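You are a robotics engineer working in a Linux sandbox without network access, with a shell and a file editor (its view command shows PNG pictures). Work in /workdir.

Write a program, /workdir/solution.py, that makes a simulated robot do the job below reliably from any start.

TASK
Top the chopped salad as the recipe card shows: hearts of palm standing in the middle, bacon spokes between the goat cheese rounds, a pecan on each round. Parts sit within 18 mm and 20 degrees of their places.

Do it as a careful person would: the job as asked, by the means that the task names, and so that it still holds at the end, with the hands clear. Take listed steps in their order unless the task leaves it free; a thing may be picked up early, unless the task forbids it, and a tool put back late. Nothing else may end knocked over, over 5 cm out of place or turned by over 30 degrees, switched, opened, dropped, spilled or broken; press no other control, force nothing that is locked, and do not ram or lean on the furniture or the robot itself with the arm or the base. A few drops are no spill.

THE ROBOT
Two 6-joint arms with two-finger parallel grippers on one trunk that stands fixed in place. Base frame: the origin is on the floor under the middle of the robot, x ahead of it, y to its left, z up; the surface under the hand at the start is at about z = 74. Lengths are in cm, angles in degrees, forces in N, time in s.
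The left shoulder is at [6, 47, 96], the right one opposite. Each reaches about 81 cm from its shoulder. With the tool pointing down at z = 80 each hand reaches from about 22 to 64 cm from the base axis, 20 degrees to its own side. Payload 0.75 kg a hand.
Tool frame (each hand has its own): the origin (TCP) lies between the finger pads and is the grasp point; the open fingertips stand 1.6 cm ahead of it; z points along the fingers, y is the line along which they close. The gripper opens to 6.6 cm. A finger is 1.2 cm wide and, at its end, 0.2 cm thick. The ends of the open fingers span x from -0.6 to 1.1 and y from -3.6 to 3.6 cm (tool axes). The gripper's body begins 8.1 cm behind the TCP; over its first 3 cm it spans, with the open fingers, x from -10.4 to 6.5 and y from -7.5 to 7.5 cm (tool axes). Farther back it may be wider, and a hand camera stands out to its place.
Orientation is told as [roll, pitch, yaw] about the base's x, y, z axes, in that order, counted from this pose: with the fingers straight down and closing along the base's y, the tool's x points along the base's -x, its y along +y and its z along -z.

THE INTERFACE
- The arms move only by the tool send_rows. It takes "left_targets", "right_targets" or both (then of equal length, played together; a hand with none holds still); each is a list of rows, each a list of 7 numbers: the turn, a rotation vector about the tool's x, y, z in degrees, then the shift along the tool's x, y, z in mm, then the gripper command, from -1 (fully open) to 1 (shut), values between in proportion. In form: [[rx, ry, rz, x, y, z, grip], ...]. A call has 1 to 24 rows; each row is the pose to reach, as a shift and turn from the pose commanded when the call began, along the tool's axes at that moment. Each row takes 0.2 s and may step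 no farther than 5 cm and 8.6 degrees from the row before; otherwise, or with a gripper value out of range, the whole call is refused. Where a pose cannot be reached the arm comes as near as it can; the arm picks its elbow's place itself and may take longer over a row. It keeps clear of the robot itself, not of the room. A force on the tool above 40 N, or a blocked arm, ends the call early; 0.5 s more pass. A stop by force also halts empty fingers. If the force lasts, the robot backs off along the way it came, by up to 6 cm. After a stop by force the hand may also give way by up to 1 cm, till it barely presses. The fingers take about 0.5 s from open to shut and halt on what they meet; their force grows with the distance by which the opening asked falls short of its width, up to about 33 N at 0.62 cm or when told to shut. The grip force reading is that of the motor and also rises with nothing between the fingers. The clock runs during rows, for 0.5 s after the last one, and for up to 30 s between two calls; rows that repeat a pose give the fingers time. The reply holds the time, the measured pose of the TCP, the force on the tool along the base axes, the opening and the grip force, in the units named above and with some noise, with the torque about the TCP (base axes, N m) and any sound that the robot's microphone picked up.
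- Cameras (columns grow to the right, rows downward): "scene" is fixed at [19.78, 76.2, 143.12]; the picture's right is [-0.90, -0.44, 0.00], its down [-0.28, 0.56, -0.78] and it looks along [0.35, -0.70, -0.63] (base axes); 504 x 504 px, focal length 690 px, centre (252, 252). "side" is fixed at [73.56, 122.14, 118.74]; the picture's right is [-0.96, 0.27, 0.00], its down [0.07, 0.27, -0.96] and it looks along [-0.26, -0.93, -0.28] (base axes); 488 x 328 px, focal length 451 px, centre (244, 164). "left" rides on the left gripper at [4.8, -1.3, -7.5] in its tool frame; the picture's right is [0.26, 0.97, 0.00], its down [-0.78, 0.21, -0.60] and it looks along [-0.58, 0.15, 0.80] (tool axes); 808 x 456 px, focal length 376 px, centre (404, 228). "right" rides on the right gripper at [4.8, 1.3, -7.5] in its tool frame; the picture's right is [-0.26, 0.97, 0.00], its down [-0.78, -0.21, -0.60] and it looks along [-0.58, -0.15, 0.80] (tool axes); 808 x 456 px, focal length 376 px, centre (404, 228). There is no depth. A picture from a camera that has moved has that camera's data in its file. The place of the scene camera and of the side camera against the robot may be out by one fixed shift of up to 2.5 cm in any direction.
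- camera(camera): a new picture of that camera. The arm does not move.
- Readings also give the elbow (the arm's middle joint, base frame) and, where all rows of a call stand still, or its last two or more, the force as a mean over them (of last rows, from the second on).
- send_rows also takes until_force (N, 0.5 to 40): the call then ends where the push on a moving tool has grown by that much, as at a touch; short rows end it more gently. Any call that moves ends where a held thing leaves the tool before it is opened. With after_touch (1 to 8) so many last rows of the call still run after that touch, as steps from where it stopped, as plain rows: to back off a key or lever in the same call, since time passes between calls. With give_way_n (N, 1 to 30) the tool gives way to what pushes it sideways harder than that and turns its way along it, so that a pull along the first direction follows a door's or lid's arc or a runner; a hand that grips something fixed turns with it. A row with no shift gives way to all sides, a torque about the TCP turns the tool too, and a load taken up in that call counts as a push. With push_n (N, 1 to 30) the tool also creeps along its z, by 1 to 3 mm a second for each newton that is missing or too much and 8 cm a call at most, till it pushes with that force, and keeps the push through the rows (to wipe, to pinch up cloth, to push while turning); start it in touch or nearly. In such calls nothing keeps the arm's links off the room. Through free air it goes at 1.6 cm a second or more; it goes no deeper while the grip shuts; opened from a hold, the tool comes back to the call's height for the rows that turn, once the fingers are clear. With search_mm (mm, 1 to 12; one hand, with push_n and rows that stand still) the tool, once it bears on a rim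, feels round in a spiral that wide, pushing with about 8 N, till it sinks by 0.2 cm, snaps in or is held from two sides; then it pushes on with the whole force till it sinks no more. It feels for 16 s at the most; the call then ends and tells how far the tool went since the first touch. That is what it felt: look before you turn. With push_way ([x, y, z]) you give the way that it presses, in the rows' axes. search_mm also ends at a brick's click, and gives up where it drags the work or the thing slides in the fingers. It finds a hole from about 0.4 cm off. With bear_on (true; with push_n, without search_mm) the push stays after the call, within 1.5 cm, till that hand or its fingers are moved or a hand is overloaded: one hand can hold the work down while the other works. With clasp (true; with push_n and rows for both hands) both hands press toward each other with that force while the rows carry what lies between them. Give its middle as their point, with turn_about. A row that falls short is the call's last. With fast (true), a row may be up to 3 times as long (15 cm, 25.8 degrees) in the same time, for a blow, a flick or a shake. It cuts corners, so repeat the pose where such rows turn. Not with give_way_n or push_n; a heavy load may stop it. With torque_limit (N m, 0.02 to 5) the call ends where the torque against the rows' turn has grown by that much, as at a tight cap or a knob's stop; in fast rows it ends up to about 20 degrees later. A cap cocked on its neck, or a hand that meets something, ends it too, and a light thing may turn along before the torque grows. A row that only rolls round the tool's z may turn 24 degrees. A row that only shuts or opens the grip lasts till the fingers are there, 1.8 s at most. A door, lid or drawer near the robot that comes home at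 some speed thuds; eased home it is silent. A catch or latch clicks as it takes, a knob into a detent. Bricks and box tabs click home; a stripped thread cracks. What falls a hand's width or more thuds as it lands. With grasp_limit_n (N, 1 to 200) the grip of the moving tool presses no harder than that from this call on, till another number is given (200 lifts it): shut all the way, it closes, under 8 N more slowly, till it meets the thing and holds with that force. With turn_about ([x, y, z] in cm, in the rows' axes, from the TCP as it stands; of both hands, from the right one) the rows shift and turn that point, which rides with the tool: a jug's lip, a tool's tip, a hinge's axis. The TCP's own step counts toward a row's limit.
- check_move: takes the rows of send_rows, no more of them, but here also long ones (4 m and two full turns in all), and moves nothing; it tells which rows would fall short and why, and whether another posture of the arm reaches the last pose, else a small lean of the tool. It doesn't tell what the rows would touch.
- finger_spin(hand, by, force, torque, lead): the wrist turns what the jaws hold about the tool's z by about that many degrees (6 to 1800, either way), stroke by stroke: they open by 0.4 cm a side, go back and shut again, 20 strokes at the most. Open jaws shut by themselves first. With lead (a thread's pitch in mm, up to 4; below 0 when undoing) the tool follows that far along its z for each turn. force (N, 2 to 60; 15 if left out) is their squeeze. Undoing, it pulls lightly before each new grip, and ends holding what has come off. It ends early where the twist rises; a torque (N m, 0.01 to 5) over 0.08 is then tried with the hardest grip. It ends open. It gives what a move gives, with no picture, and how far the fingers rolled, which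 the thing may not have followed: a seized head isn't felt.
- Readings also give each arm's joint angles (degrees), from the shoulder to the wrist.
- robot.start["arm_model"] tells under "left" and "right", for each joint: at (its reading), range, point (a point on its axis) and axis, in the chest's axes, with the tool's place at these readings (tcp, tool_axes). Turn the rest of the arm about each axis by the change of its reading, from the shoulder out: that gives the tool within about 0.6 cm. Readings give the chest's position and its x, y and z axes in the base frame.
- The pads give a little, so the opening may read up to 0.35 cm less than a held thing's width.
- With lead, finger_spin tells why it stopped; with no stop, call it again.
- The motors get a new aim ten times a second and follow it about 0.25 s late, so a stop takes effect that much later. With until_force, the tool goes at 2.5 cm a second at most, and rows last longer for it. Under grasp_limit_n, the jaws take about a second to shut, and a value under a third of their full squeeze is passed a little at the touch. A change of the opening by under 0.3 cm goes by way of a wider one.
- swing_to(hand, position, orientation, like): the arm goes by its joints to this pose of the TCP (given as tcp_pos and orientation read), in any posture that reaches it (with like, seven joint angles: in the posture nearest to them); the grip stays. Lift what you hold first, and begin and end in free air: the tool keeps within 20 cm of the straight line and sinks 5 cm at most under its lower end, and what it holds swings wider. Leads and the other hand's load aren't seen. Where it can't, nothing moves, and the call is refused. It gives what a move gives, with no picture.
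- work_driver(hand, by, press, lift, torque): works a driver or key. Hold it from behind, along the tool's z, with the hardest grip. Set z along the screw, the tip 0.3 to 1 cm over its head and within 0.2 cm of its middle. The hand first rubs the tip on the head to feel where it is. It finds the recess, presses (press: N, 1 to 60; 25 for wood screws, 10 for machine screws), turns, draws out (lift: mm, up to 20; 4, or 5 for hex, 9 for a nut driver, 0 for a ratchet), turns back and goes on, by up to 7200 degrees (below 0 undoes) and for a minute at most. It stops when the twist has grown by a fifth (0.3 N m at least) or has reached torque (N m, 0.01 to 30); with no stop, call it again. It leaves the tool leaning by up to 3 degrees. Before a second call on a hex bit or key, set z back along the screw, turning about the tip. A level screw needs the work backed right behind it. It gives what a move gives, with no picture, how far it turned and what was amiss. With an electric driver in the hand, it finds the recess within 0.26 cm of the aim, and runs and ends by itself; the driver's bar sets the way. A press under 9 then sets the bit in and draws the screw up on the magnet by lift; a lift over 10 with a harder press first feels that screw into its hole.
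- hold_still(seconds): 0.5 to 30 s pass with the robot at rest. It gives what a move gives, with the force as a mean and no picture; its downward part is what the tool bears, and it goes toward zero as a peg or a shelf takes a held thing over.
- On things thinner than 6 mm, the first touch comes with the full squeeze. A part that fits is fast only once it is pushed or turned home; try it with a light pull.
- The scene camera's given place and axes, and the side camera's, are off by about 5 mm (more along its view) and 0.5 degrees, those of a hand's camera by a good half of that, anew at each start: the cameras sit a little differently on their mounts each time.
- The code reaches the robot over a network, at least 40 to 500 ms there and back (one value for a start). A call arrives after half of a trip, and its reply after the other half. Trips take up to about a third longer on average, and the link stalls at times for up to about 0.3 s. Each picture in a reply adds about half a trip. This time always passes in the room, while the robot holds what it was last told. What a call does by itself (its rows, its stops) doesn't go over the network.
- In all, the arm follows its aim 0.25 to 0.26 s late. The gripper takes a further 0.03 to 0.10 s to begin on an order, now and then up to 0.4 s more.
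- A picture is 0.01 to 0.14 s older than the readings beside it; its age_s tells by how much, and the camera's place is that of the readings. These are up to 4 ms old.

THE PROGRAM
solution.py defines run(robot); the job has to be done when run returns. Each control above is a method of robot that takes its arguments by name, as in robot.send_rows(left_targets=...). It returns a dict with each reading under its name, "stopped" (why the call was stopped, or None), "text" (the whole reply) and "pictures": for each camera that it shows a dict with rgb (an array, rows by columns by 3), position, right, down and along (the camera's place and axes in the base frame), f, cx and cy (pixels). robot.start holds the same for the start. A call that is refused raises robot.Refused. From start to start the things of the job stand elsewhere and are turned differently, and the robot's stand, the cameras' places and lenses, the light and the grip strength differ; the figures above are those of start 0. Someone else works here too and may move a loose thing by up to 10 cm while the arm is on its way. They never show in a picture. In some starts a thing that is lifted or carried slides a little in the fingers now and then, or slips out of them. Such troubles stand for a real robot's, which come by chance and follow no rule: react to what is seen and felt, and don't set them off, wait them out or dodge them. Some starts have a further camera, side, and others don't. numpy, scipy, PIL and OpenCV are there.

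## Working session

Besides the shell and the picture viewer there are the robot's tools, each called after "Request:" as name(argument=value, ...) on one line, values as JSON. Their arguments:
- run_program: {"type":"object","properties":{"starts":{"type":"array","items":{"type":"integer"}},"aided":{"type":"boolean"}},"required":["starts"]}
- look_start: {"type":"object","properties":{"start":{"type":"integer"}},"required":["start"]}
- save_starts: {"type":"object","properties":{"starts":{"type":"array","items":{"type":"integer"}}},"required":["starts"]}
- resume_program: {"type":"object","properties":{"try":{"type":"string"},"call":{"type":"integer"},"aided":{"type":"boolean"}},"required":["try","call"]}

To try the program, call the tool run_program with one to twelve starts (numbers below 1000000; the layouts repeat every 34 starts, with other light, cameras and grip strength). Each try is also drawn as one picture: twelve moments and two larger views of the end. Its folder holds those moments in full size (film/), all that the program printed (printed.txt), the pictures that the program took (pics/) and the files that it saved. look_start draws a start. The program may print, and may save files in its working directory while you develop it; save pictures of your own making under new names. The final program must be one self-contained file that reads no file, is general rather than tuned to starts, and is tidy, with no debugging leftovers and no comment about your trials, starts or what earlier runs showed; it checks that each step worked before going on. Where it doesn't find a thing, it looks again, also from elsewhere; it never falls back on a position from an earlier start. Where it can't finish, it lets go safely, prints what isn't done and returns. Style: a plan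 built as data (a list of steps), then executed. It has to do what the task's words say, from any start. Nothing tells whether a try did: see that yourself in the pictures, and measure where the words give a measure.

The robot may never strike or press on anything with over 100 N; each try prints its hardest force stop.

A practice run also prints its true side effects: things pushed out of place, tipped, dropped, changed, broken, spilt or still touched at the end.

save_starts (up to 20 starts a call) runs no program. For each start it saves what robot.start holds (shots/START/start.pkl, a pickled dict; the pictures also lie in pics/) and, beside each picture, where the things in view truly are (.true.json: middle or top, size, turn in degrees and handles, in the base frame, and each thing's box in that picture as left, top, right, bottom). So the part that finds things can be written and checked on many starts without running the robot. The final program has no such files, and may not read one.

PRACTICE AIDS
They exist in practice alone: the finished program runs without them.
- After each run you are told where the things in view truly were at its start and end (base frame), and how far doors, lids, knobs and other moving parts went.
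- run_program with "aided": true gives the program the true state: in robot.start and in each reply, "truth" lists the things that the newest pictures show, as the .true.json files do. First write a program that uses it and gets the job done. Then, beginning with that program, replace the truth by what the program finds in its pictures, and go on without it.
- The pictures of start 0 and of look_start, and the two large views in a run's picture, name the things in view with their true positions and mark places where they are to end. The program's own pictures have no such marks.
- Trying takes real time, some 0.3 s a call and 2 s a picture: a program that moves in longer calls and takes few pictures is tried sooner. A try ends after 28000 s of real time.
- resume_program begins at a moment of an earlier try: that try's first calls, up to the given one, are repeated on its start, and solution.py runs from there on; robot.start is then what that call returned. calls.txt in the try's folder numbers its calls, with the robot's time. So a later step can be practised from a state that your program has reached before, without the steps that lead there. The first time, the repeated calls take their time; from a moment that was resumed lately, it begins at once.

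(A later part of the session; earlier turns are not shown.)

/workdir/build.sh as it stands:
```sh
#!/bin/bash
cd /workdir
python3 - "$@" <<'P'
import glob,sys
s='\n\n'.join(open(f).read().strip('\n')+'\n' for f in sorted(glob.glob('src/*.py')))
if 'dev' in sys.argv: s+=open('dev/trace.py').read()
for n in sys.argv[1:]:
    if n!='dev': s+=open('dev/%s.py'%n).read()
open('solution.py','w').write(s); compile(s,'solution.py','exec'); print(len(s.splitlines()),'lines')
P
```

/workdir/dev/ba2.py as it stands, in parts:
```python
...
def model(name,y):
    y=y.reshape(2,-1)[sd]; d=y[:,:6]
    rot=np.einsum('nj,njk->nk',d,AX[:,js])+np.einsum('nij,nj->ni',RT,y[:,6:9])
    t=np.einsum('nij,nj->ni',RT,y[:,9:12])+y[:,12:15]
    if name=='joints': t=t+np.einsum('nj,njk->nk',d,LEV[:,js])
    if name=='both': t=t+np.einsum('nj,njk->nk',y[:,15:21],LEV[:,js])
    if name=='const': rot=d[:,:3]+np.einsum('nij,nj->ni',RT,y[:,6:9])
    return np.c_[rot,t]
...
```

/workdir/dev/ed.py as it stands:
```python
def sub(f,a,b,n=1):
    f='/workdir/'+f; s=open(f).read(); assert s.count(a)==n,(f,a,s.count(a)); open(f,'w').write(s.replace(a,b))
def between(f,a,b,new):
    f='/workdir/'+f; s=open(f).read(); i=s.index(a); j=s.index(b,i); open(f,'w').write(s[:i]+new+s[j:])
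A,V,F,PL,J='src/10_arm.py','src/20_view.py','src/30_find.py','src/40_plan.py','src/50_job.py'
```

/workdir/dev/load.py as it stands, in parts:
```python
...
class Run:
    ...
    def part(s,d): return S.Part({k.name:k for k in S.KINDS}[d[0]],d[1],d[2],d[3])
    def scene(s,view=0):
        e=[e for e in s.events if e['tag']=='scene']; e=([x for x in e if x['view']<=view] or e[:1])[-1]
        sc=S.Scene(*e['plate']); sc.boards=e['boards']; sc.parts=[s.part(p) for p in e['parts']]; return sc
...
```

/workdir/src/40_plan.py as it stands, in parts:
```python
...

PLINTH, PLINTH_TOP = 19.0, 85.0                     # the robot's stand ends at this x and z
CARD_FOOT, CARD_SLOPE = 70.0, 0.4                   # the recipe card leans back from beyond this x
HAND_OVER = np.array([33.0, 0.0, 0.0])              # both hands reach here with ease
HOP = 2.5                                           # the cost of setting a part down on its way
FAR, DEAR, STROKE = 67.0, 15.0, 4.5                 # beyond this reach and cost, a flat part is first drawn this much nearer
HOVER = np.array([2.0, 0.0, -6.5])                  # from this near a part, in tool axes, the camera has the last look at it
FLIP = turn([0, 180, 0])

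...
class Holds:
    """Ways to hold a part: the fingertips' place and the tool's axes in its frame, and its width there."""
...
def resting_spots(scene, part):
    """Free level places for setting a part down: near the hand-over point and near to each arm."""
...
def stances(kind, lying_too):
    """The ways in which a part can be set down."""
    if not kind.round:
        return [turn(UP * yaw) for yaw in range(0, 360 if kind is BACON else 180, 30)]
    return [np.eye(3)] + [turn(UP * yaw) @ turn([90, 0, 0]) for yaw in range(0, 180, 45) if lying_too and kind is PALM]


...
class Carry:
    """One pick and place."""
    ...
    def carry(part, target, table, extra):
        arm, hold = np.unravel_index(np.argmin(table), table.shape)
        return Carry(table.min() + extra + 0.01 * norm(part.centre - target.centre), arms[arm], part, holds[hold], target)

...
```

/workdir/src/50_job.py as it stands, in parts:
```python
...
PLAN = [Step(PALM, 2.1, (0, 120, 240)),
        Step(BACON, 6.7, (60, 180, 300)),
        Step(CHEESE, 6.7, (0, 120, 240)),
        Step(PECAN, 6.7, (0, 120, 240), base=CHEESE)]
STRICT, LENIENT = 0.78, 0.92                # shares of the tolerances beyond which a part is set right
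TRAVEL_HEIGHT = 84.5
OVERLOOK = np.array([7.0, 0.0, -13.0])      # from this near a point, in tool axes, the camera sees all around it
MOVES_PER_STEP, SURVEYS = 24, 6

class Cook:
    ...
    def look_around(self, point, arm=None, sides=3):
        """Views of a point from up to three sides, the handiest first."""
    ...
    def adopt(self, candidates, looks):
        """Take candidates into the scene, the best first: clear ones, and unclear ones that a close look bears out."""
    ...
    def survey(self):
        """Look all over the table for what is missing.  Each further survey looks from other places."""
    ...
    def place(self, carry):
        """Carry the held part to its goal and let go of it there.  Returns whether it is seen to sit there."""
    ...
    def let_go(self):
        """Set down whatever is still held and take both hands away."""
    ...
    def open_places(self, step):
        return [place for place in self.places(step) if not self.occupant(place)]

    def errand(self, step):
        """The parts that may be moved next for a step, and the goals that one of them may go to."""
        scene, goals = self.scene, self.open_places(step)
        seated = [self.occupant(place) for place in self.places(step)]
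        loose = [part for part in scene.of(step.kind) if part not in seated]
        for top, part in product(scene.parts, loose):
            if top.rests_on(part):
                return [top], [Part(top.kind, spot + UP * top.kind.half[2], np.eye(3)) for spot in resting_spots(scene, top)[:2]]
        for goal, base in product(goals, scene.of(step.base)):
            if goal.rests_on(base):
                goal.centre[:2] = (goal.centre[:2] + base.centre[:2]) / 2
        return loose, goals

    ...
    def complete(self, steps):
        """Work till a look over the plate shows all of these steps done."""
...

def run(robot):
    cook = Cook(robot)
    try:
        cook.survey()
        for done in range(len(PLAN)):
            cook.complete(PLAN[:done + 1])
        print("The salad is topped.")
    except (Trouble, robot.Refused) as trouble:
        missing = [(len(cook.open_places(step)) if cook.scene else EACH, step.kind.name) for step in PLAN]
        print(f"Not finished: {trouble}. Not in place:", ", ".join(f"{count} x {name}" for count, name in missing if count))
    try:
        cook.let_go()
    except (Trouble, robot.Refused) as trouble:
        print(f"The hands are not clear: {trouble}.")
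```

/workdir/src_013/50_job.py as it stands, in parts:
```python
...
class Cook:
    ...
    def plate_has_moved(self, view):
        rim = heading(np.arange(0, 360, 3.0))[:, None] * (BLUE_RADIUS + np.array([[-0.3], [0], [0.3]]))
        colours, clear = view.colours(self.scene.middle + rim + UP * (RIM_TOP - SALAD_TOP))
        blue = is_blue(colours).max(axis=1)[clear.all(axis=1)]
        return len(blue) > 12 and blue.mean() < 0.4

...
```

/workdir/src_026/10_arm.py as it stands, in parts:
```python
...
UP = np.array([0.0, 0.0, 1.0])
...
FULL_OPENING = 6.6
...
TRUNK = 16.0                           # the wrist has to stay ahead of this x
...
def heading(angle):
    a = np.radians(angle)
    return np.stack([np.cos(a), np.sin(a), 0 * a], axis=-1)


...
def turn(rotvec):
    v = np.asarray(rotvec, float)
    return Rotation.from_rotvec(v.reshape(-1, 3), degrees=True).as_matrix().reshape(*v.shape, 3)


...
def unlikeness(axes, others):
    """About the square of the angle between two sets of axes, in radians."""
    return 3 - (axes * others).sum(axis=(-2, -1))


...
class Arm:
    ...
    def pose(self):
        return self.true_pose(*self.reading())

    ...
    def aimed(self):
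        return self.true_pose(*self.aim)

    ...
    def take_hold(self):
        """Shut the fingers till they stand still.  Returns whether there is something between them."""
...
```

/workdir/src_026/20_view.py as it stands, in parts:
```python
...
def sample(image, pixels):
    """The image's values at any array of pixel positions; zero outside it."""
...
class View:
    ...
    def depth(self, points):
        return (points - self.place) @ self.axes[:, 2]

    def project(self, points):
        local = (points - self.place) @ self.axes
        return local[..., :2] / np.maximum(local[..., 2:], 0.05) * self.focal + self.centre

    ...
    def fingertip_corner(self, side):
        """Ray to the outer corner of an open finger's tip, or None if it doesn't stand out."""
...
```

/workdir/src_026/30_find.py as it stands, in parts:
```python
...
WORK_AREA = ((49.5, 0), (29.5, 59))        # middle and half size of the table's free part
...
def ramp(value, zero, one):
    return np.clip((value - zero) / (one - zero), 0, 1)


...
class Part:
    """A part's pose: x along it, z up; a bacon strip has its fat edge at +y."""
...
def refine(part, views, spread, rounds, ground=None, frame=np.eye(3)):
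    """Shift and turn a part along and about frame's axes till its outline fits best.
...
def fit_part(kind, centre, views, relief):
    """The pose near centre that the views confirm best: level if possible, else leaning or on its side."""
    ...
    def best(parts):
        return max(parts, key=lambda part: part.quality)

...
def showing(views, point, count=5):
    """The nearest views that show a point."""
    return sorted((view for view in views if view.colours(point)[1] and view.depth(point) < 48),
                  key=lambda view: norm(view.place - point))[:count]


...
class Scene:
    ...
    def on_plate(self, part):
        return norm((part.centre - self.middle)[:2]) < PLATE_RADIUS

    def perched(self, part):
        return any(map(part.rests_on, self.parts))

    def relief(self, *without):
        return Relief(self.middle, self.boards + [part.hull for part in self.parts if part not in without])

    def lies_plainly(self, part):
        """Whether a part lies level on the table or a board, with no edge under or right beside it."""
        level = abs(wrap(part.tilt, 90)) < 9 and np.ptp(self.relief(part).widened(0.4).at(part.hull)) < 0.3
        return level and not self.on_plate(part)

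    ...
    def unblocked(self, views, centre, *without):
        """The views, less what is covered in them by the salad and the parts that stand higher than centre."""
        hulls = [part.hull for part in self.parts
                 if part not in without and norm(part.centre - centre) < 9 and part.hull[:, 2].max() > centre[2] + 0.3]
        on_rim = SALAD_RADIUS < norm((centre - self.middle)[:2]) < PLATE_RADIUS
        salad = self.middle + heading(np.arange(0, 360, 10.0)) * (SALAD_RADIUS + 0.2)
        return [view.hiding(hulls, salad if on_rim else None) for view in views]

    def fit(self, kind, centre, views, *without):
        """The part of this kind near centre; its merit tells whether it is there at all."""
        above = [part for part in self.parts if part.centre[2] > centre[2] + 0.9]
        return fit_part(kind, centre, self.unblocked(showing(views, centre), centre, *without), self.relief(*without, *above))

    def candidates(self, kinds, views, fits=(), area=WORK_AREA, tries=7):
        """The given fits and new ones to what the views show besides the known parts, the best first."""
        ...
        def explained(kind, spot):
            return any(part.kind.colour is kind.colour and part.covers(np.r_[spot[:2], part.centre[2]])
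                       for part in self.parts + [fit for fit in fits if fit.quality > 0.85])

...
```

```bash
cd /workdir && cat src/30_find.py
```

```text
# ---------------------------------------------------------------- finding things

BOARD_HALF = np.array([11.5, 8.5, 0.5])
BOARD_TOP, RIM_FOOT, RIM_TOP, SALAD_TOP = 75.0, 75.2, 76.2, 76.8
PLATE_RADIUS, SALAD_RADIUS, BLUE_RADIUS = 13.5, 10.1, 13.0
WORK_AREA = ((49.5, 0), (29.5, 59))        # middle and half size of the table's free part

# The diced tomato as the card shows it, in the plate's frame: it tells how the plate is turned.
TOMATOES = np.array([[6.2, -6.3], [5.4, -2.6], [4.4, 1.9], [3.7, -1.9], [2.2, 2.4], [1.7, -2.0], [0, 8.8], [0.1, 3.4],
                     [-1.9, 2.9], [-2.3, 3.3], [-1.0, -8.4], [-4.1, 7.9], [-5.4, 7.9], [-5.5, 5.7], [-5.0, 4.3],
                     [-4.4, 1.4], [-6.2, 2.1], [-7.8, 2.8]])


def ramp(value, zero, one):
    return np.clip((value - zero) / (one - zero), 0, 1)


def is_brown(colour):
    return ramp(colour[..., 2], 0.12, 0.26)


def is_cream(colour):
    lime = colour[..., 1] - colour[..., 2]
    return ramp(lime, 0.02, 0.07) * ramp(lime, 0.32, 0.22) * ramp(colour[..., 2], 0.14, 0.07)


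def is_white(colour):
    lime = colour[..., 1] - colour[..., 2]
    return ramp(abs(lime), 0.17, 0.09) * ramp(colour[..., 2], 0.14, 0.07) * ramp(colour[..., 0], -1.0, -0.6)


def is_pale(colour):
    lime = colour[..., 1] - colour[..., 2]
    return ramp(abs(lime - 0.07), 0.27, 0.17) * ramp(colour[..., 2], 0.3, 0.2) * ramp(colour[..., 0], -1.4, -1.0)


def is_blue(colour):
    return ramp(colour[..., 1], -0.18, -0.32)


def contrast(first, second):
    return np.tanh(np.sqrt((first - second) ** 2 @ np.array([8, 50, 50], np.float32)))


@dataclass(eq=False)
class Kind:
    """A kind of part.  Its outline is that of a prism over a superellipse."""
    name: str
    size: tuple
    colour: object          # how much a colour looks like it
    squareness: float       # the superellipse's exponent
    thickness: float        # the prism's height
    sharpness: float        # how closely the prism follows the real outline
    doubt: float            # the outline match below which it isn't there

    def __post_init__(self):
        self.half, self.round = np.divide(self.size, 2), self.size[0] == self.size[1]
        circle = heading(np.linspace(0, 360, 721))
        curve = circle * self.half / norm(circle, self.squareness, axis=1, keepdims=True)
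        arc = np.r_[0, np.cumsum(norm(np.diff(curve, axis=0), axis=1))]
        count = 4 * round(arc[-1] / 1.7)
        rim = curve[np.searchsorted(arc, np.linspace(0, arc[-1], 2 * count, endpoint=False))]
        along = unit(np.roll(rim[::2], -1, axis=0) - rim[::2])
        outward, up, spacing = np.cross(along, UP), np.tile(UP, (count, 1)), arc[-1] / count
        levels = int(0.8 * self.thickness / spacing)
        edges = [(rim[1::2] + up * z * self.thickness / 2, along, outward, up * z, np.full(count, spacing)) for z in (1, -1)]
        edges += [(rim[::2] + up * self.thickness * ((i + 0.5) / levels - 0.5), up, outward, np.roll(outward, 1, axis=0),
                   np.full(count, self.thickness / levels)) for i in range(levels)]
        self.edge, self.tangent, self.face, self.other_face, self.length = map(np.concatenate, zip(*edges))
        self.crease = self.round & (self.other_face[:, 2] != 0)
        self.hull = np.concatenate([rim[::2] + UP * self.half[2], rim[::2] - UP * self.half[2]])

    def depth(self, axes):
        """How far the lowest point lies below the centre."""
        return (axes[..., 2, :] @ self.hull.T).max(axis=-1)

    def evidence(self, inside, outside):
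        """How well two colours fit the inside and the outside of this kind's outline."""
        own, foreign, step = self.colour(inside), 1 - self.colour(outside), contrast(inside, outside)
        if self.colour is is_brown:
            return own * foreign * (0.6 + 0.4 * step)
        return 0.3 * own * foreign + 0.7 * step * is_pale(inside) * (0.7 + 0.3 * own)

    def match(self, centres, axes, views, margin=0.0):
        """For each pose, the share of its outline that the views confirm."""
        confirmed, seen, whole = np.zeros((3, len(centres)))
        for view in views:
            eye = apply(axes.transpose(0, 2, 1), view.place - centres)
            front, other_front = (eye @ face.T > (self.edge * face).sum(axis=1) for face in (self.face, self.other_face))
            pose, edge = np.nonzero((front != other_front) | (front & self.crease))
            normal = np.cross(self.tangent[edge], unit(eye[pose] - self.edge[edge]))
            weight = norm(normal, axis=1) * self.length[edge] * 20 / norm(eye[pose], axis=1)
            normal = unit(normal) * np.sign((normal * (self.face + self.other_face)[edge]).sum(axis=1, keepdims=True))
            points = centres[pose] + apply(axes[pose], self.edge[edge])
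            step = apply(axes[pose], normal) * max(margin, self.sharpness)
            colours, clear = view.colours(np.array([points - step, points + step]))
            shown = weight * clear.all(axis=0) * (1 - 0.75 * view.glare(colours).min(axis=0))
            confirmed += np.bincount(pose, shown * self.evidence(*colours), len(centres))
            seen += np.bincount(pose, shown, len(centres))
            whole += np.bincount(pose, weight, len(centres))
        hidden = 0.1 * (whole - seen)
        return (confirmed + self.doubt * hidden) / (np.maximum(seen, 0.45 * whole / max(len(views), 1)) + hidden + 1e-6)


PALM = Kind("heart of palm", (2.4, 2.4, 2.6), is_cream, squareness=2, thickness=2.6, sharpness=0.14, doubt=0.42)
CHEESE = Kind("goat cheese round", (3.8, 3.8, 1.6), is_white, squareness=2, thickness=1.6, sharpness=0.15, doubt=0.42)
BACON = Kind("bacon strip", (6.2, 2.1, 1.0), is_brown, squareness=12, thickness=0.2, sharpness=0.25, doubt=0.58)
PECAN = Kind("pecan", (3.6, 2.1, 0.9), is_brown, squareness=2.6, thickness=0.4, sharpness=0.15, doubt=0.62)
KINDS = (PALM, CHEESE, BACON, PECAN)
EACH = 3                    # parts of each kind
PLACE_TOLERANCE, TURN_TOLERANCE = 1.8, 20.0


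@dataclass(eq=False)
class Part:
    """A part's pose: x along it, z up; a bacon strip has its fat edge at +y."""
    kind: Kind
    centre: np.ndarray
    axes: np.ndarray
    quality: float = 0.0
    studied: bool = False   # whether it was looked at closely from three sides

    @property
    def tilt(self):
        return float(angle_between(self.axes[:, 2], UP))

    @property
    def merit(self):
        return (self.quality - self.kind.doubt) * self.kind.half[0]

    @property
    def hull(self):
        return self.centre + self.kind.hull @ self.axes.T

    @property
    def clear(self):
        return self.quality > self.kind.doubt + 0.12

    def becomes(self, other):
        self.centre, self.axes, self.quality, self.studied = other.centre, other.axes, other.quality, other.studied

    def covers(self, point):
        return (abs((point - self.centre) @ self.axes) < self.kind.half + [0.5, 0.5, 0.3]).all()

    def rests_on(self, other):
        return self.centre[2] > other.centre[2] + 0.8 and other.covers(np.r_[self.centre[:2], other.centre[2]])

    def sits_at(self, place, share):
        """Whether it is at a place, to within this share of the tolerances."""
        askew = wrap(bearing(self.axes[:, 0]) - bearing(place.axes[:, 0]), 360 if self.kind is BACON else 180)
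        turned = max(self.tilt - 3, 0 if self.kind.round else abs(askew))
        return norm(self.centre - place.centre) < share * PLACE_TOLERANCE and turned < share * TURN_TOLERANCE

    def overlaps(self, other):
        stacked = {self.kind, other.kind} == {CHEESE, PECAN}
        return not stacked and (self.covers(other.centre) or other.covers(self.centre))


def optimise(score, spread, rounds, count=96):
    """Cross-entropy search around zero.  score takes the trials and how coarsely to judge them."""
    rng, mean, spread = np.random.default_rng(0), np.zeros(len(spread)), np.array(spread, float)
    for _ in range(rounds):
        trials = mean + rng.normal(size=(count, len(mean))) * spread
        best = trials[np.argsort(-score(trials, min(1.2 * spread[:2].mean(), 0.45)))[:count // 8]]
        mean, spread = best.mean(axis=0), 0.65 * best.std(axis=0) + 0.35 * spread
    return mean


def refine(part, views, spread, rounds, ground=None, frame=np.eye(3)):
    """Shift and turn a part along and about frame's axes till its outline fits best.

    It keeps to the ground, given as a low and a high relief, or else near to where it was thought to be.
    """
    def posed(changes):
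        return part.centre + changes[..., :3] @ frame.T, turn(changes[..., 3:] @ frame.T) @ part.axes

    def score(changes, margin):
        centres, axes = posed(changes)
        if ground is None:
            penalty = 0.01 * norm(changes / np.maximum(spread, 1e-6), axis=1)
        else:
            hulls = centres[:, None] + part.kind.hull @ axes.swapaxes(1, 2)
            over_low, over_high = ((hulls[..., 2] - relief.at(hulls)).min(axis=1) for relief in ground)
            penalty = 0.1 * np.clip(np.maximum(-over_low, over_high) - 0.25, 0, 1.5)
        return part.kind.match(centres, axes, views, margin) - penalty

    change = optimise(score, spread, rounds)
    return Part(part.kind, *posed(change), score(change[None], 0.0)[0], part.studied)


def propped(part, ground):
    """Whether a part's lowest point is on the ground, and something higher holds it aslant."""
    heights, (low, high) = part.hull[:, 2], (relief.at(part.hull) for relief in ground)
    floor = low[np.argmin(heights)]
    return heights.min() < floor + 0.7 and ((high > floor + 0.3) & (abs(heights - high) < 0.5)).any()


def fit_part(kind, centre, views, relief):
    """The pose near centre that the views confirm best: level if possible, else leaning or on its side."""
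    ground = relief.widened(-0.4), relief.widened(0.4)

    def best(parts):
        return max(parts, key=lambda part: part.quality)

    def settled(stances):
        coarse = best(refine(Part(kind, centre, axes), views, [0.7, 0.7, 0.5, 0, 0, 18], 4, ground) for axes in stances)
        return refine(coarse, views, [0.25, 0.25, 0.25, 0, 0, 8], 6, ground)

    spins = turn(UP * np.array([[0], [45], [90], [135]]))
    part = settled(spins[:1] if kind.round else spins)
    if kind is PALM or part.quality < kind.doubt + 0.15:
        toppled = settled(spins @ turn([90, 0, 0]))
        if toppled.quality > part.quality + (0 if kind is PALM else 0.1):
            part = toppled
    if len(views) > 1 and part.quality > 0.7 * kind.doubt:
        tilts = turn(heading(np.arange(0, 360, 90.0) + bearing(part.axes[:, 0])) * 28)
        leaning = best(refine(Part(kind, part.centre, tilt @ part.axes), views, [0.25] * 3 + [10, 10, 6], 3, ground) for tilt in tilts)
        leaning = refine(leaning, views, [0.15] * 3 + [8, 8, 4], 7, ground)
        needed = 0.02 if kind is not PALM and propped(leaning, ground) else 0.15
        if leaning.quality > part.quality + needed and angle_between(leaning.axes[:, 2], part.axes[:, 2]) > 9:
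            part = leaning
    if part.axes[2, 2] < 0:
        part.axes = part.axes * [1, -1, -1]
    if kind is not PALM and part.tilt > 45:
        part.quality -= 0.12
    if kind is BACON and fat_side(part, views) < 0:
        part.axes = part.axes * [-1, -1, 1]
    return part


def fat_side(part, views):
    """Positive if a bacon strip is paler along its +y edge."""
    lines = part.centre + flat_grid((0, 0), (2.4, 0.8), 0.2, 0.0)[:, [0, 1, -2, -1]] @ part.axes.T
    total = 0.0
    for view in views:
        colours, clear = view.colours(lines)
        paleness = (colours @ [0.3, 1, -1]) * (is_brown(colours) > 0.3)
        total += (paleness @ [-1, -1, 1, 1])[clear.all(axis=1)].sum() / norm(view.place - part.centre)
    return total


def showing(views, point, count=5):
    """The nearest views that show a point."""
    return sorted((view for view in views if view.colours(point)[1] and view.depth(point) < 48),
                  key=lambda view: norm(view.place - point))[:count]


def likely_spots(kind, views, grid):
    """Points of a grid of centres where the views show a blob of this kind, the best first.

    The pale round parts differ so little from the marble that their blobs are ranked by outline.
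    """
    def blob(view, centres):
        around = heading(np.arange(0, 360, 45.0))[:, :2] @ view.axes[:, :2].T
        inner, _ = view.colours(centres[:, None] + around * 0.5 * kind.half[1])
        outer, clear = view.colours(centres[:, None] + around * (kind.half[1] + 0.9))
        return (kind.evidence(inner, outer) * clear).sum(axis=1) / (clear.sum(axis=1) + 0.5)

    def outline(view, centres):
        return kind.match(centres, np.tile(np.eye(3), (len(centres), 1, 1)), [view], 0.3)

    def mean(measure, where):
        total, weights = np.zeros((2, *grid.shape[:2]))
        for view in views:
            weight = ramp(norm(grid - view.place, axis=-1), 48, 15) * view.colours(grid)[1] * where
            if weight.any():
                total[weight > 0] += measure(view, grid[weight > 0]) * weight[weight > 0]
            weights += weight
        return total / (weights + 0.15)

    score = blur(mean(blob, True), 1.0)
    if kind.round:
        score = blur(mean(outline, score > 0.16), 0.6)
    peaks = (score >= cv2.dilate(score, np.ones((7, 7)))) & (score > 0.2)
    return grid[peaks][np.argsort(-score[peaks])]


def overhead(views, grid, layer):
    """The mean of layer(colours) over the views that show each point of a level grid."""
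    total, weights = 0.0, 0.0
    for view in views:
        colours, clear = view.colours(grid)
        weight = ~dilate(~clear, 5) * ramp(norm(grid - view.place, axis=-1), 62, 25)
        total, weights = total + layer(colours) * weight, weights + weight
    return total / (weights + 0.05)


def best_spot(image, kernel):
    response = cv2.filter2D(image.astype(np.float32), -1, np.float32(kernel / kernel.sum()), borderType=cv2.BORDER_CONSTANT)
    spot = np.unravel_index(np.argmax(response), response.shape)
    return response[spot], spot


def find_plate(views):
    """The middle of the salad's top and the plate's axes, or None."""
    middle, half = WORK_AREA
    for spacing in (0.5, 0.1):
        grid = flat_grid(middle, half, spacing, RIM_TOP)
        radius = norm(flat_grid((0, 0), 14.5, spacing, 0.0), axis=-1)
        share, spot = best_spot(overhead(views, grid, is_blue), np.exp(-((radius - BLUE_RADIUS) / 0.45) ** 2))
        middle, half = grid[spot][:2], 15.5
    red = blur(overhead(views, flat_grid(middle, 11, 0.1, SALAD_TOP), is_brown), 1.5)
    specks = blur(np.maximum(red - cv2.morphologyEx(red, cv2.MORPH_OPEN, np.ones((11, 11))), 0), 2.5)
    yaws = np.arange(0, 360, 1.0)
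    spots = (turn(UP * yaws[:, None])[:, :2, :2] @ TOMATOES.T).transpose(0, 2, 1)
    fit = np.sqrt(sample(specks, spots[..., ::-1] / 0.1 + 110)).mean(axis=1)
    yaw = yaws[np.argmax(fit)]
    if share < 0.2 or fit.max() < 1.15 * fit[abs(wrap(yaws - yaw)) > 15].max():
        return None
    return np.r_[middle, SALAD_TOP], turn(UP * yaw)


def find_boards(views):
    """The corners of the two prep boards, one on each side, from their edges."""
    def steepness(colours):
        return sum(contrast(np.roll(colours, 1, axis), np.roll(colours, -1, axis)) for axis in (0, 1))

    grid = flat_grid(*WORK_AREA, 0.25, BOARD_TOP - 0.1)
    edges = np.minimum(overhead(views, grid, steepness), 0.7)
    edges, window, boards = edges - blur(edges, 3), flat_grid((0, 0), 14.5, 0.25, 0.0), []
    for side in (1, -1):
        fits = []
        for yaw in np.arange(0, 180, 2.0):
            outline = (abs(window @ turn(UP * yaw)) - BOARD_HALF)[..., :2].max(axis=-1)
            fits.append((*best_spot(edges * (grid[..., 1] * side > -2), np.exp(-(outline / 0.3) ** 2)), yaw))
        _, spot, yaw = max(fits)
        boards.append(grid[spot] * [1, 1, 0] + UP * (BOARD_TOP - BOARD_HALF[2])
                      + np.array(list(product((-1, 1), repeat=3))) * BOARD_HALF @ turn(UP * yaw).T)
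    return boards


class Relief:
    """A height map of the table, the plate and the bodies that lie about."""
    SPACING, MIDDLE, HALF = 0.2, (50, 0), (45, 75)
    GRID = flat_grid(MIDDLE, HALF, SPACING, 0.0)

    def __init__(self, plate, hulls):
        self.heights = np.full(self.GRID.shape[:2], TABLE, np.float32)
        for hull in sorted(hulls, key=lambda hull: hull[:, 2].max()):
            outline = cv2.convexHull(np.round(self.pixels(hull) * 16).astype(np.int32))
            cv2.fillConvexPoly(self.heights, outline, float(hull[:, 2].max()), shift=4)
        radius = np.hypot(self.GRID[..., 0] - plate[0], self.GRID[..., 1] - plate[1])
        dish = np.interp(radius, [SALAD_RADIUS, PLATE_RADIUS], [RIM_FOOT, RIM_TOP], left=SALAD_TOP, right=TABLE)
        self.heights = np.maximum(self.heights, dish.astype(np.float32))

    def pixels(self, points):
        return (points[..., :2] - self.MIDDLE + self.HALF)[..., ::-1] / self.SPACING

    def widened(self, margin):
        size, wider = 2 * round(abs(margin) / self.SPACING) + 1, copy(self)
        disc = cv2.getStructuringElement(cv2.MORPH_ELLIPSE, (size, size))
        wider.heights = (cv2.dilate if margin > 0 else cv2.erode)(self.heights, disc)
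        return wider

    def at(self, points):
        column, row = np.moveaxis(np.round(self.pixels(points)).astype(int), -1, 0)
        return self.heights[row.clip(0, self.heights.shape[0] - 1), column.clip(0, self.heights.shape[1] - 1)]


class Scene:
    """What the pictures have shown of the plate, the boards and the parts."""

    def __init__(self, middle, axes):
        self.middle, self.axes, self.boards, self.parts = middle, axes, [], []

    def of(self, kind):
        return [part for part in self.parts if part.kind is kind]

    def lacks(self, kind):
        return len(self.of(kind)) < EACH

    def has_room(self, new):
        return self.lacks(new.kind) and not any(new.overlaps(part) for part in self.parts)

    def on_plate(self, part):
        return norm((part.centre - self.middle)[:2]) < PLATE_RADIUS

    def perched(self, part):
        return any(map(part.rests_on, self.parts))

    def relief(self, *without):
        return Relief(self.middle, self.boards + [part.hull for part in self.parts if part not in without])

    def lies_plainly(self, part):
        """Whether a part lies level on the table or a board, with no edge under or right beside it."""
        level = abs(wrap(part.tilt, 90)) < 9 and np.ptp(self.relief(part).widened(0.4).at(part.hull)) < 0.3
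        return level and not self.on_plate(part)

    def plate_has_moved(self, views):
        rim = heading(np.arange(0, 360, 3.0))[:, None] * (BLUE_RADIUS + np.array([[-0.4], [0], [0.4]]))
        blue = []
        for view in views:
            colours, clear = view.colours(self.middle + rim + UP * (RIM_TOP - SALAD_TOP))
            lit = clear & ((colours[..., 0] > -1.1) | (is_blue(colours) > 0.5))
            blue += list(is_blue(colours).max(axis=1)[lit.all(axis=1)])
        return len(blue) > 15 and np.mean(blue) < 0.4

    def unblocked(self, views, centre, *without):
        """The views, less what is covered in them by the salad and the parts that stand higher than centre."""
        hulls = [part.hull for part in self.parts
                 if part not in without and norm(part.centre - centre) < 9 and part.hull[:, 2].max() > centre[2] + 0.3]
        on_rim = SALAD_RADIUS < norm((centre - self.middle)[:2]) < PLATE_RADIUS
        salad = self.middle + heading(np.arange(0, 360, 10.0)) * (SALAD_RADIUS + 0.2)
        return [view.hiding(hulls, salad if on_rim else None) for view in views]

    def fit(self, kind, centre, views, *without):
        """The part of this kind near centre; its merit tells whether it is there at all."""
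        above = [part for part in self.parts if part.centre[2] > centre[2] + 0.9]
        return fit_part(kind, centre, self.unblocked(showing(views, centre), centre, *without), self.relief(*without, *above))

    def candidates(self, kinds, views, fits=(), area=WORK_AREA, tries=7):
        """The given fits and new ones to what the views show besides the known parts, the best first."""
        grid, fits, kept = flat_grid(*area, 0.4, 0.0), list(fits), []
        grid[..., 2] = np.maximum(self.relief().at(grid), TABLE + 0.3)

        def explained(kind, spot):
            return any(part.kind.colour is kind.colour and part.covers(np.r_[spot[:2], part.centre[2]])
                       for part in self.parts + [fit for fit in fits if fit.quality > 0.85])

        for kind in kinds:
            spots = (spot for spot in likely_spots(kind, views, grid + UP * kind.half[2])
                     if (abs(spot[:2] - WORK_AREA[0]) < WORK_AREA[1]).all() and showing(views, spot) and not explained(kind, spot))
            for spot in islice(spots, tries):
                fits.append(self.fit(kind, spot, views))
        for fit in sorted(fits, key=lambda part: -part.merit):
            if not any(fit.overlaps(part) for part in kept):
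                kept.append(fit)
        return kept
```

```bash
cd /workdir && awk 'length>120 {print FILENAME":"FNR": "$0}' src/*.py | sed 's/^src\///' | cut -c1-190
```

```text
10_arm.py:115:         self.lowest = np.arcsin((points[3] - points[1])[2] / self.upper) - np.radians(model["range"][1][1] - model["at"][1])
10_arm.py:116:         axes, picture = Rotation.from_matrix(np.transpose(model["tool_axes"])).as_matrix(), robot.start["pictures"][side]
10_arm.py:133:         elbow = self.shoulder + along * out + np.sqrt(np.maximum(self.upper ** 2 - along ** 2, 0)) * np.cross(out, across)
10_arm.py:161:         fit &= (bend > 15) & (bend < 118) & (norm((wrist - self.shoulder)[..., :2], axis=-1) > 17) & (wrist[..., 0] > TRUNK)
20_view.py:126:         inside = (grid[..., 0] > 20) & (grid[..., 0] < 72) & (abs(grid[..., 1]) < 56) & (norm(grid - self.place, axis=2) < 48)
20_view.py:171:         seen = [view.fingertip_corner(side) for view in views if view.arm is arms[n] and view.width > FULL_OPENING - 0.1]
20_view.py:210:     values = np.concatenate([sample(view.masked, view.project(table)).reshape(-1, 4) for view in views if view.arm is arm])
30_find.py:66:         edges = [(rim[1::2] + up * z * self.thickness / 2, along, outward, up * z, np.full(count, spacing)) for z in (1, -1)]
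30_find.py:67:         edges += [(rim[::2] + up * self.thickness * ((i + 0.5) / levels - 0.5), up, outward, np.roll(outward, 1, axis=0),
30_find.py:89:             front, other_front = (eye @ face.T > (self.edge * face).sum(axis=1) for face in (self.face, self.other_face))
30_find.py:217:         leaning = best(refine(Part(kind, part.centre, tilt @ part.axes), views, [0.25] * 3 + [10, 10, 6], 3, ground) for tilt in tilts)
30_find.py:289:     response = cv2.filter2D(image.astype(np.float32), -1, np.float32(kernel / kernel.sum()), borderType=cv2.BORDER_CONSTANT)
30_find.py:409:         return fit_part(kind, centre, self.unblocked(showing(views, centre), centre, *without), self.relief(*without, *above))
30_find.py:422:                      if (abs(spot[:2] - WORK_AREA[0]) < WORK_AREA[1]).all() and showing(views, spot) and not explained(kind, spot))
40_plan.py:7: FAR, DEAR, STROKE = 67.0, 15.0, 4.5                 # beyond this reach and cost, a flat part is first drawn this much nearer
40_plan.py:8: HOVER = np.array([2.0, 0.0, -6.5])                  # from this near a part, in tool axes, the camera has the last look at it
40_plan.py:14: BODY_POINTS = np.array([[-2.3 + 8.5 * x, 7.5 * y, -9.2] for x, y in product(np.linspace(-1, 1, 8), repeat=2) if 1 in (abs(x), abs(y))]
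40_plan.py:47:         tips = axes[:, :, 2] * [0.55, 0.55, 0] - UP * (kind.half[2] - 0.15 - 0.5 * abs(np.sin(np.radians(pitch))))[:, None]
40_plan.py:90:     costs = costs + 0.5 * (lean / 40) ** 2 + 0.7 * ramp(slack, 2.5, 0) + ramp(slack, 1, 0) + 0.02 * unlikeness(axes, arm.aimed[1])
40_plan.py:95:     costs, tips, axes, frames, openings = (values[rows, short] for values in (costs, tips, axes, frames, openings.clip(0, FULL_OPENING)))
40_plan.py:112:     costs = np.where(fits, costs + 2.5 * (rise / limit) ** 2 + np.clip(safe_rise - rise, 0, 1.5) + 0.2 * np.maximum(toward_card, 0), np.inf)
40_plan.py:165:         return Carry(table.min() + extra + 0.01 * norm(part.centre - target.centre), arms[arm], part, holds[hold], target)
50_job.py:59:             poses = [(np.clip(point + axes @ OVERLOOK, [26, -60, TRAVEL_HEIGHT], [68, 60, 110]), axes) for axes in leans]
50_job.py:109:             self.adopt(scene.candidates(kinds, views, [scene.fit(place.kind, place.centre, views) for place in places]), looks=5)
50_job.py:117:         candidates = [seen] if seen.clear else scene.candidates([part.kind], views, [seen], (part.centre[:2], 14), tries=4)
50_job.py:129:         if not unmoved and (seen.merit < 0 or seen.quality < self.scene.fit(part.kind, part.centre, [view], part).quality - 0.08):
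50_job.py:166:         low = tip - UP * 0.3 * (part.kind.half[2] < 0.6 and not self.scene.perched(part))     # thin parts: right off the floor
50_job.py:168:         if norm(tip - arm.pose[0]) < 0.4 + 0.4 * part.kind.half[2] and arm.take_hold() and -0.3 < arm.width - carry.hold.widths[0] < 0.5:
50_job.py:187:         return Holds(((view.tip - part.centre) @ part.axes)[None], (part.axes.T @ view.tool)[None], np.array([view.width]))
50_job.py:200:         moved = scene.on_plate(goal) and scene.plate_has_moved([view]) and scene.plate_has_moved(self.look_around(scene.middle, arm, 2))
50_job.py:237:         rests = [Part(part.kind, spot + UP * part.kind.depth(axes), axes) for spot in spots for axes in stances(part.kind, True)]
50_job.py:280:         places = [Part(step.kind, scene.middle + scene.axes @ heading(angle) * step.radius + UP * height, scene.axes @ turn(UP * angle))
50_job.py:297:                 return [top], [Part(top.kind, spot + UP * top.kind.half[2], np.eye(3)) for spot in resting_spots(scene, top)[:2]]
50_job.py:308:         unsure = [part for part in ([carry.part] if carry else loose) if not part.studied and not (carry and scene.lies_plainly(part))]
50_job.py:345:         print(f"Not finished: {trouble}. Not in place:", ", ".join(f"{count} x {name}" for count, name in missing if count))
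```

```bash
cd /workdir && cp -r src src_027 && PYTHONPATH=dev python3 - <<'P'
from ed import *
sub(A,'''        self.lowest = np.arcsin((points[3] - points[1])[2] / self.upper) - np.radians(model["range"][1][1] - model["at"][1])
        axes, picture = Rotation.from_matrix(np.transpose(model["tool_axes"])).as_matrix(), robot.start["pictures"][side]
''','''        slope = np.arcsin((points[3] - points[1])[2] / self.upper)
        self.lowest = slope - np.radians(model["range"][1][1] - model["at"][1])     # the upper arm's least slope
        axes = Rotation.from_matrix(np.transpose(model["tool_axes"])).as_matrix()
        picture = robot.start["pictures"][side]
''')
sub(A,'''        elbow = self.shoulder + along * out + np.sqrt(np.maximum(self.upper ** 2 - along ** 2, 0)) * np.cross(out, across)
''','''        aside = np.sqrt(np.maximum(self.upper ** 2 - along ** 2, 0))
        elbow = self.shoulder + along * out + aside * np.cross(out, across)
''')
sub(A,'''        fit &= (bend > 15) & (bend < 118) & (norm((wrist - self.shoulder)[..., :2], axis=-1) > 17) & (wrist[..., 0] > TRUNK)
''','''        fit &= (bend > 15) & (bend < 118)
        fit &= (norm((wrist - self.shoulder)[..., :2], axis=-1) > 17) & (wrist[..., 0] > TRUNK)
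''')
sub(V,'''        inside = (grid[..., 0] > 20) & (grid[..., 0] < 72) & (abs(grid[..., 1]) < 56) & (norm(grid - self.place, axis=2) < 48)
        inside &= grey > 65
''','''        inside = (grid[..., 0] > 20) & (grid[..., 0] < 72) & (abs(grid[..., 1]) < 56)
        inside &= (norm(grid - self.place, axis=2) < 48) & (grey > 65)
''')
sub(V,'''        seen = [view.fingertip_corner(side) for view in views if view.arm is arms[n] and view.width > FULL_OPENING - 0.1]
''','''        seen = [view.fingertip_corner(side) for view in views
                if view.arm is arms[n] and view.width > FULL_OPENING - 0.1]
''')
sub(V,'''    values = np.concatenate([sample(view.masked, view.project(table)).reshape(-1, 4) for view in views if view.arm is arm])
''','''    values = np.concatenate([sample(view.masked, view.project(table)).reshape(-1, 4)
                             for view in views if view.arm is arm])
''')
sub(F,'''        edges = [(rim[1::2] + up * z * self.thickness / 2, along, outward, up * z, np.full(count, spacing)) for z in (1, -1)]
        edges += [(rim[::2] + up * self.thickness * ((i + 0.5) / levels - 0.5), up, outward, np.roll(outward, 1, axis=0),
                   np.full(count, self.thickness / levels)) for i in range(levels)]
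''','''        edges = [(rim[1::2] + up * z * self.thickness / 2, along, outward, up * z, np.full(count, spacing))
                 for z in (1, -1)]
        edges += [(rim[::2] + up * self.thickness * ((i + 0.5) / levels - 0.5), up, outward,
                   np.roll(outward, 1, axis=0), np.full(count, self.thickness / levels)) for i in range(levels)]
''')
sub(F,'''            front, other_front = (eye @ face.T > (self.edge * face).sum(axis=1) for face in (self.face, self.other_face))
''','''            front, other_front = (eye @ face.T > (self.edge * face).sum(axis=1)
                                  for face in (self.face, self.other_face))
''')
sub(F,'''        leaning = best(refine(Part(kind, part.centre, tilt @ part.axes), views, [0.25] * 3 + [10, 10, 6], 3, ground) for tilt in tilts)
''','''        leaning = best(refine(Part(kind, part.centre, tilt @ part.axes), views, [0.25] * 3 + [10, 10, 6], 3, ground)
                       for tilt in tilts)
''')
sub(F,'''    response = cv2.filter2D(image.astype(np.float32), -1, np.float32(kernel / kernel.sum()), borderType=cv2.BORDER_CONSTANT)
''','''    kernel = np.float32(kernel / kernel.sum())
    response = cv2.filter2D(image.astype(np.float32), -1, kernel, borderType=cv2.BORDER_CONSTANT)
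''')
sub(F,'''        return fit_part(kind, centre, self.unblocked(showing(views, centre), centre, *without), self.relief(*without, *above))
''','''        views = self.unblocked(showing(views, centre), centre, *without)
        return fit_part(kind, centre, views, self.relief(*without, *above))
''')
sub(F,'''                     if (abs(spot[:2] - WORK_AREA[0]) < WORK_AREA[1]).all() and showing(views, spot) and not explained(kind, spot))
''','''                     if (abs(spot[:2] - WORK_AREA[0]) < WORK_AREA[1]).all()
                     and showing(views, spot) and not explained(kind, spot))
''')
between(PL,'PLINTH, PLINTH_TOP =','FLIP = ','''PLINTH, PLINTH_TOP = 19.0, 85.0         # the robot's stand ends at this x and z
CARD_FOOT, CARD_SLOPE = 70.0, 0.4       # the recipe card leans back from beyond this x
HAND_OVER = np.array([33.0, 0.0, 0.0])  # both hands reach here with ease
HOP = 2.5                               # the cost of setting a part down on its way
FAR, DEAR, STROKE = 67.0, 15.0, 4.5     # beyond this reach and cost, a flat part is first drawn this much nearer
HOVER = np.array([2.0, 0.0, -6.5])      # from this near a part, in tool axes, the camera has the last look at it
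''')
sub(PL,'''BODY_POINTS = np.array([[-2.3 + 8.5 * x, 7.5 * y, -9.2] for x, y in product(np.linspace(-1, 1, 8), repeat=2) if 1 in (abs(x), abs(y))]
''','''BODY_POINTS = np.array([[-2.3 + 8.5 * x, 7.5 * y, -9.2]
                        for x, y in product(np.linspace(-1, 1, 8), repeat=2) if 1 in (abs(x), abs(y))]
''')
sub(PL,'''        tips = axes[:, :, 2] * [0.55, 0.55, 0] - UP * (kind.half[2] - 0.15 - 0.5 * abs(np.sin(np.radians(pitch))))[:, None]
''','''        depth = kind.half[2] - 0.15 - 0.5 * abs(np.sin(np.radians(pitch)))
        tips = axes[:, :, 2] * [0.55, 0.55, 0] - UP * depth[:, None]
''')
sub(PL,'''    costs = costs + 0.5 * (lean / 40) ** 2 + 0.7 * ramp(slack, 2.5, 0) + ramp(slack, 1, 0) + 0.02 * unlikeness(axes, arm.aimed[1])
''','''    costs = costs + 0.5 * (lean / 40) ** 2 + 0.7 * ramp(slack, 2.5, 0) + ramp(slack, 1, 0)
    costs += 0.02 * unlikeness(axes, arm.aimed[1])
''')
sub(PL,'''    costs, tips, axes, frames, openings = (values[rows, short] for values in (costs, tips, axes, frames, openings.clip(0, FULL_OPENING)))
''','''    costs, tips, axes, frames = (values[rows, short] for values in (costs, tips, axes, frames))
    openings = openings[rows, short].clip(0, FULL_OPENING)
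''')
sub(PL,'''    costs = np.where(fits, costs + 2.5 * (rise / limit) ** 2 + np.clip(safe_rise - rise, 0, 1.5) + 0.2 * np.maximum(toward_card, 0), np.inf)
''','''    costs = costs + 2.5 * (rise / limit) ** 2 + np.clip(safe_rise - rise, 0, 1.5) + 0.2 * np.maximum(toward_card, 0)
    costs = np.where(fits, costs, np.inf)
''')
sub(PL,'''        return Carry(table.min() + extra + 0.01 * norm(part.centre - target.centre), arms[arm], part, holds[hold], target)
''','''        cost = table.min() + extra + 0.01 * norm(part.centre - target.centre)
        return Carry(cost, arms[arm], part, holds[hold], target)
''')
sub(J,'''            poses = [(np.clip(point + axes @ OVERLOOK, [26, -60, TRAVEL_HEIGHT], [68, 60, 110]), axes) for axes in leans]
''','''            poses = [(np.clip(point + axes @ OVERLOOK, *AIRSPACE), axes) for axes in leans]
''')
sub(J,'''TRAVEL_HEIGHT = 84.5
''','''TRAVEL_HEIGHT = 84.5
AIRSPACE = ([26, -60, TRAVEL_HEIGHT], [68, 60, 110])
''')
sub(J,'''            self.adopt(scene.candidates(kinds, views, [scene.fit(place.kind, place.centre, views) for place in places]), looks=5)
''','''            at_places = [scene.fit(place.kind, place.centre, views) for place in places]
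            self.adopt(scene.candidates(kinds, views, at_places), looks=5)
''')
sub(J,'''        candidates = [seen] if seen.clear else scene.candidates([part.kind], views, [seen], (part.centre[:2], 14), tries=4)
''','''        candidates = [seen] if seen.clear else scene.candidates([part.kind], views, [seen], (part.centre[:2], 14), 4)
''')
sub(J,'''        if not unmoved and (seen.merit < 0 or seen.quality < self.scene.fit(part.kind, part.centre, [view], part).quality - 0.08):
            return None
''','''        if not unmoved:
            if seen.merit < 0 or seen.quality < self.scene.fit(part.kind, part.centre, [view], part).quality - 0.08:
                return None
''')
sub(J,'''        low = tip - UP * 0.3 * (part.kind.half[2] < 0.6 and not self.scene.perched(part))     # thin parts: right off the floor
''','''        thin = part.kind.half[2] < 0.6 and not self.scene.perched(part)     # to be taken right off the floor
        low = tip - UP * 0.3 * thin
''')
sub(J,'''        if norm(tip - arm.pose[0]) < 0.4 + 0.4 * part.kind.half[2] and arm.take_hold() and -0.3 < arm.width - carry.hold.widths[0] < 0.5:
''','''        arrived = norm(tip - arm.pose[0]) < 0.4 + 0.4 * part.kind.half[2]
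        if arrived and arm.take_hold() and -0.3 < arm.width - carry.hold.widths[0] < 0.5:
''')
sub(J,'''        return Holds(((view.tip - part.centre) @ part.axes)[None], (part.axes.T @ view.tool)[None], np.array([view.width]))
''','''        tip, tool = (view.tip - part.centre) @ part.axes, part.axes.T @ view.tool
        return Holds(tip[None], tool[None], np.array([view.width]))
''')
sub(J,'''        moved = scene.on_plate(goal) and scene.plate_has_moved([view]) and scene.plate_has_moved(self.look_around(scene.middle, arm, 2))
''','''        moved = (scene.on_plate(goal) and scene.plate_has_moved([view])
                 and scene.plate_has_moved(self.look_around(scene.middle, arm, 2)))
''')
sub(J,'''        rests = [Part(part.kind, spot + UP * part.kind.depth(axes), axes) for spot in spots for axes in stances(part.kind, True)]
''','''        rests = [Part(part.kind, spot + UP * part.kind.depth(axes), axes)
                 for spot, axes in product(spots, stances(part.kind, True))]
''')
sub(J,'''        places = [Part(step.kind, scene.middle + scene.axes @ heading(angle) * step.radius + UP * height, scene.axes @ turn(UP * angle))
                  for angle in step.angles]
''','''        spokes = [scene.axes @ turn(UP * angle) for angle in step.angles]
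        places = [Part(step.kind, scene.middle + axes[:, 0] * step.radius + UP * height, axes) for axes in spokes]
''')
sub(J,'''                return [top], [Part(top.kind, spot + UP * top.kind.half[2], np.eye(3)) for spot in resting_spots(scene, top)[:2]]
''','''                spots = resting_spots(scene, top)[:2]
                return [top], [Part(top.kind, spot + UP * top.kind.half[2], np.eye(3)) for spot in spots]
''')
sub(J,'''        unsure = [part for part in ([carry.part] if carry else loose) if not part.studied and not (carry and scene.lies_plainly(part))]
''','''        unsure = [part for part in ([carry.part] if carry else loose)
                  if not part.studied and not (carry and scene.lies_plainly(part))]
''')
between(J,'def run(robot):','    try:\n        cook.let_go()','''def run(robot):
    cook = Cook(robot)
    try:
        cook.survey()
        for done in range(len(PLAN)):
            cook.complete(PLAN[:done + 1])
        print("The salad is topped.")
    except (Trouble, robot.Refused) as trouble:
        print(f"Not finished: {trouble}. Not in place: {cook.shortfall()}.")
''')
sub(J,'''    def errand(self, step):''','''    def shortfall(self):
        counts = {step.kind.name: len(self.open_places(step) if self.scene else step.angles) for step in PLAN}
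        return ", ".join(f"{count} x {name}" for name, count in counts.items() if count) or "nothing, as last seen"

    def errand(self, step):''')
P
cat dev/ed.py; awk 'length>120 {print FILENAME":"FNR": "length}' src/*.py; sed -n 1,16p src/40_plan.py; tail -22 src/50_job.py; ./build.sh
```

```text
def sub(f,a,b,n=1):
    f='/workdir/'+f; s=open(f).read(); assert s.count(a)==n,(f,a,s.count(a)); open(f,'w').write(s.replace(a,b))
def between(f,a,b,new):
    f='/workdir/'+f; s=open(f).read(); i=s.index(a); j=s.index(b,i); open(f,'w').write(s[:i]+new+s[j:])
A,V,F,PL,J='src/10_arm.py','src/20_view.py','src/30_find.py','src/40_plan.py','src/50_job.py'
# ---------------------------------------------------------------- planning picks and places

PLINTH, PLINTH_TOP = 19.0, 85.0         # the robot's stand ends at this x and z
CARD_FOOT, CARD_SLOPE = 70.0, 0.4       # the recipe card leans back from beyond this x
HAND_OVER = np.array([33.0, 0.0, 0.0])  # both hands reach here with ease
HOP = 2.5                               # the cost of setting a part down on its way
FAR, DEAR, STROKE = 67.0, 15.0, 4.5     # beyond this reach and cost, a flat part is first drawn this much nearer
HOVER = np.array([2.0, 0.0, -6.5])      # from this near a part, in tool axes, the camera has the last look at it
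FLIP = turn([0, 180, 0])

# Points on a finger (y counts outward from its pad) and on the gripper's body, from the fingertips.
FINGER_POINTS = np.array([[x, y, -back] for back in (0, 0.6, 1.3, 2.2, 3.4, 5, 7)
                          for x in (-0.55 - 0.16 * back, 0.5 + 0.3 * back) for y in (0, 0.2 + 0.36 * back)])
BODY_POINTS = np.array([[-2.3 + 8.5 * x, 7.5 * y, -9.2]
                        for x, y in product(np.linspace(-1, 1, 8), repeat=2) if 1 in (abs(x), abs(y))]
                       + [[-11.5, 0, -13], [-10.5, 2.5, -16], [-10.5, -2.5, -16]])
                self.serve(step)
            elif reviewed:
                return
            else:
                self.review()
            reviewed = not step
        raise Trouble("the parts would not stay in their places")


def run(robot):
    cook = Cook(robot)
    try:
        cook.survey()
        for done in range(len(PLAN)):
            cook.complete(PLAN[:done + 1])
        print("The salad is topped.")
    except (Trouble, robot.Refused) as trouble:
        print(f"Not finished: {trouble}. Not in place: {cook.shortfall()}.")
    try:
        cook.let_go()
    except (Trouble, robot.Refused) as trouble:
        print(f"The hands are not clear: {trouble}.")
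1533 lines
```

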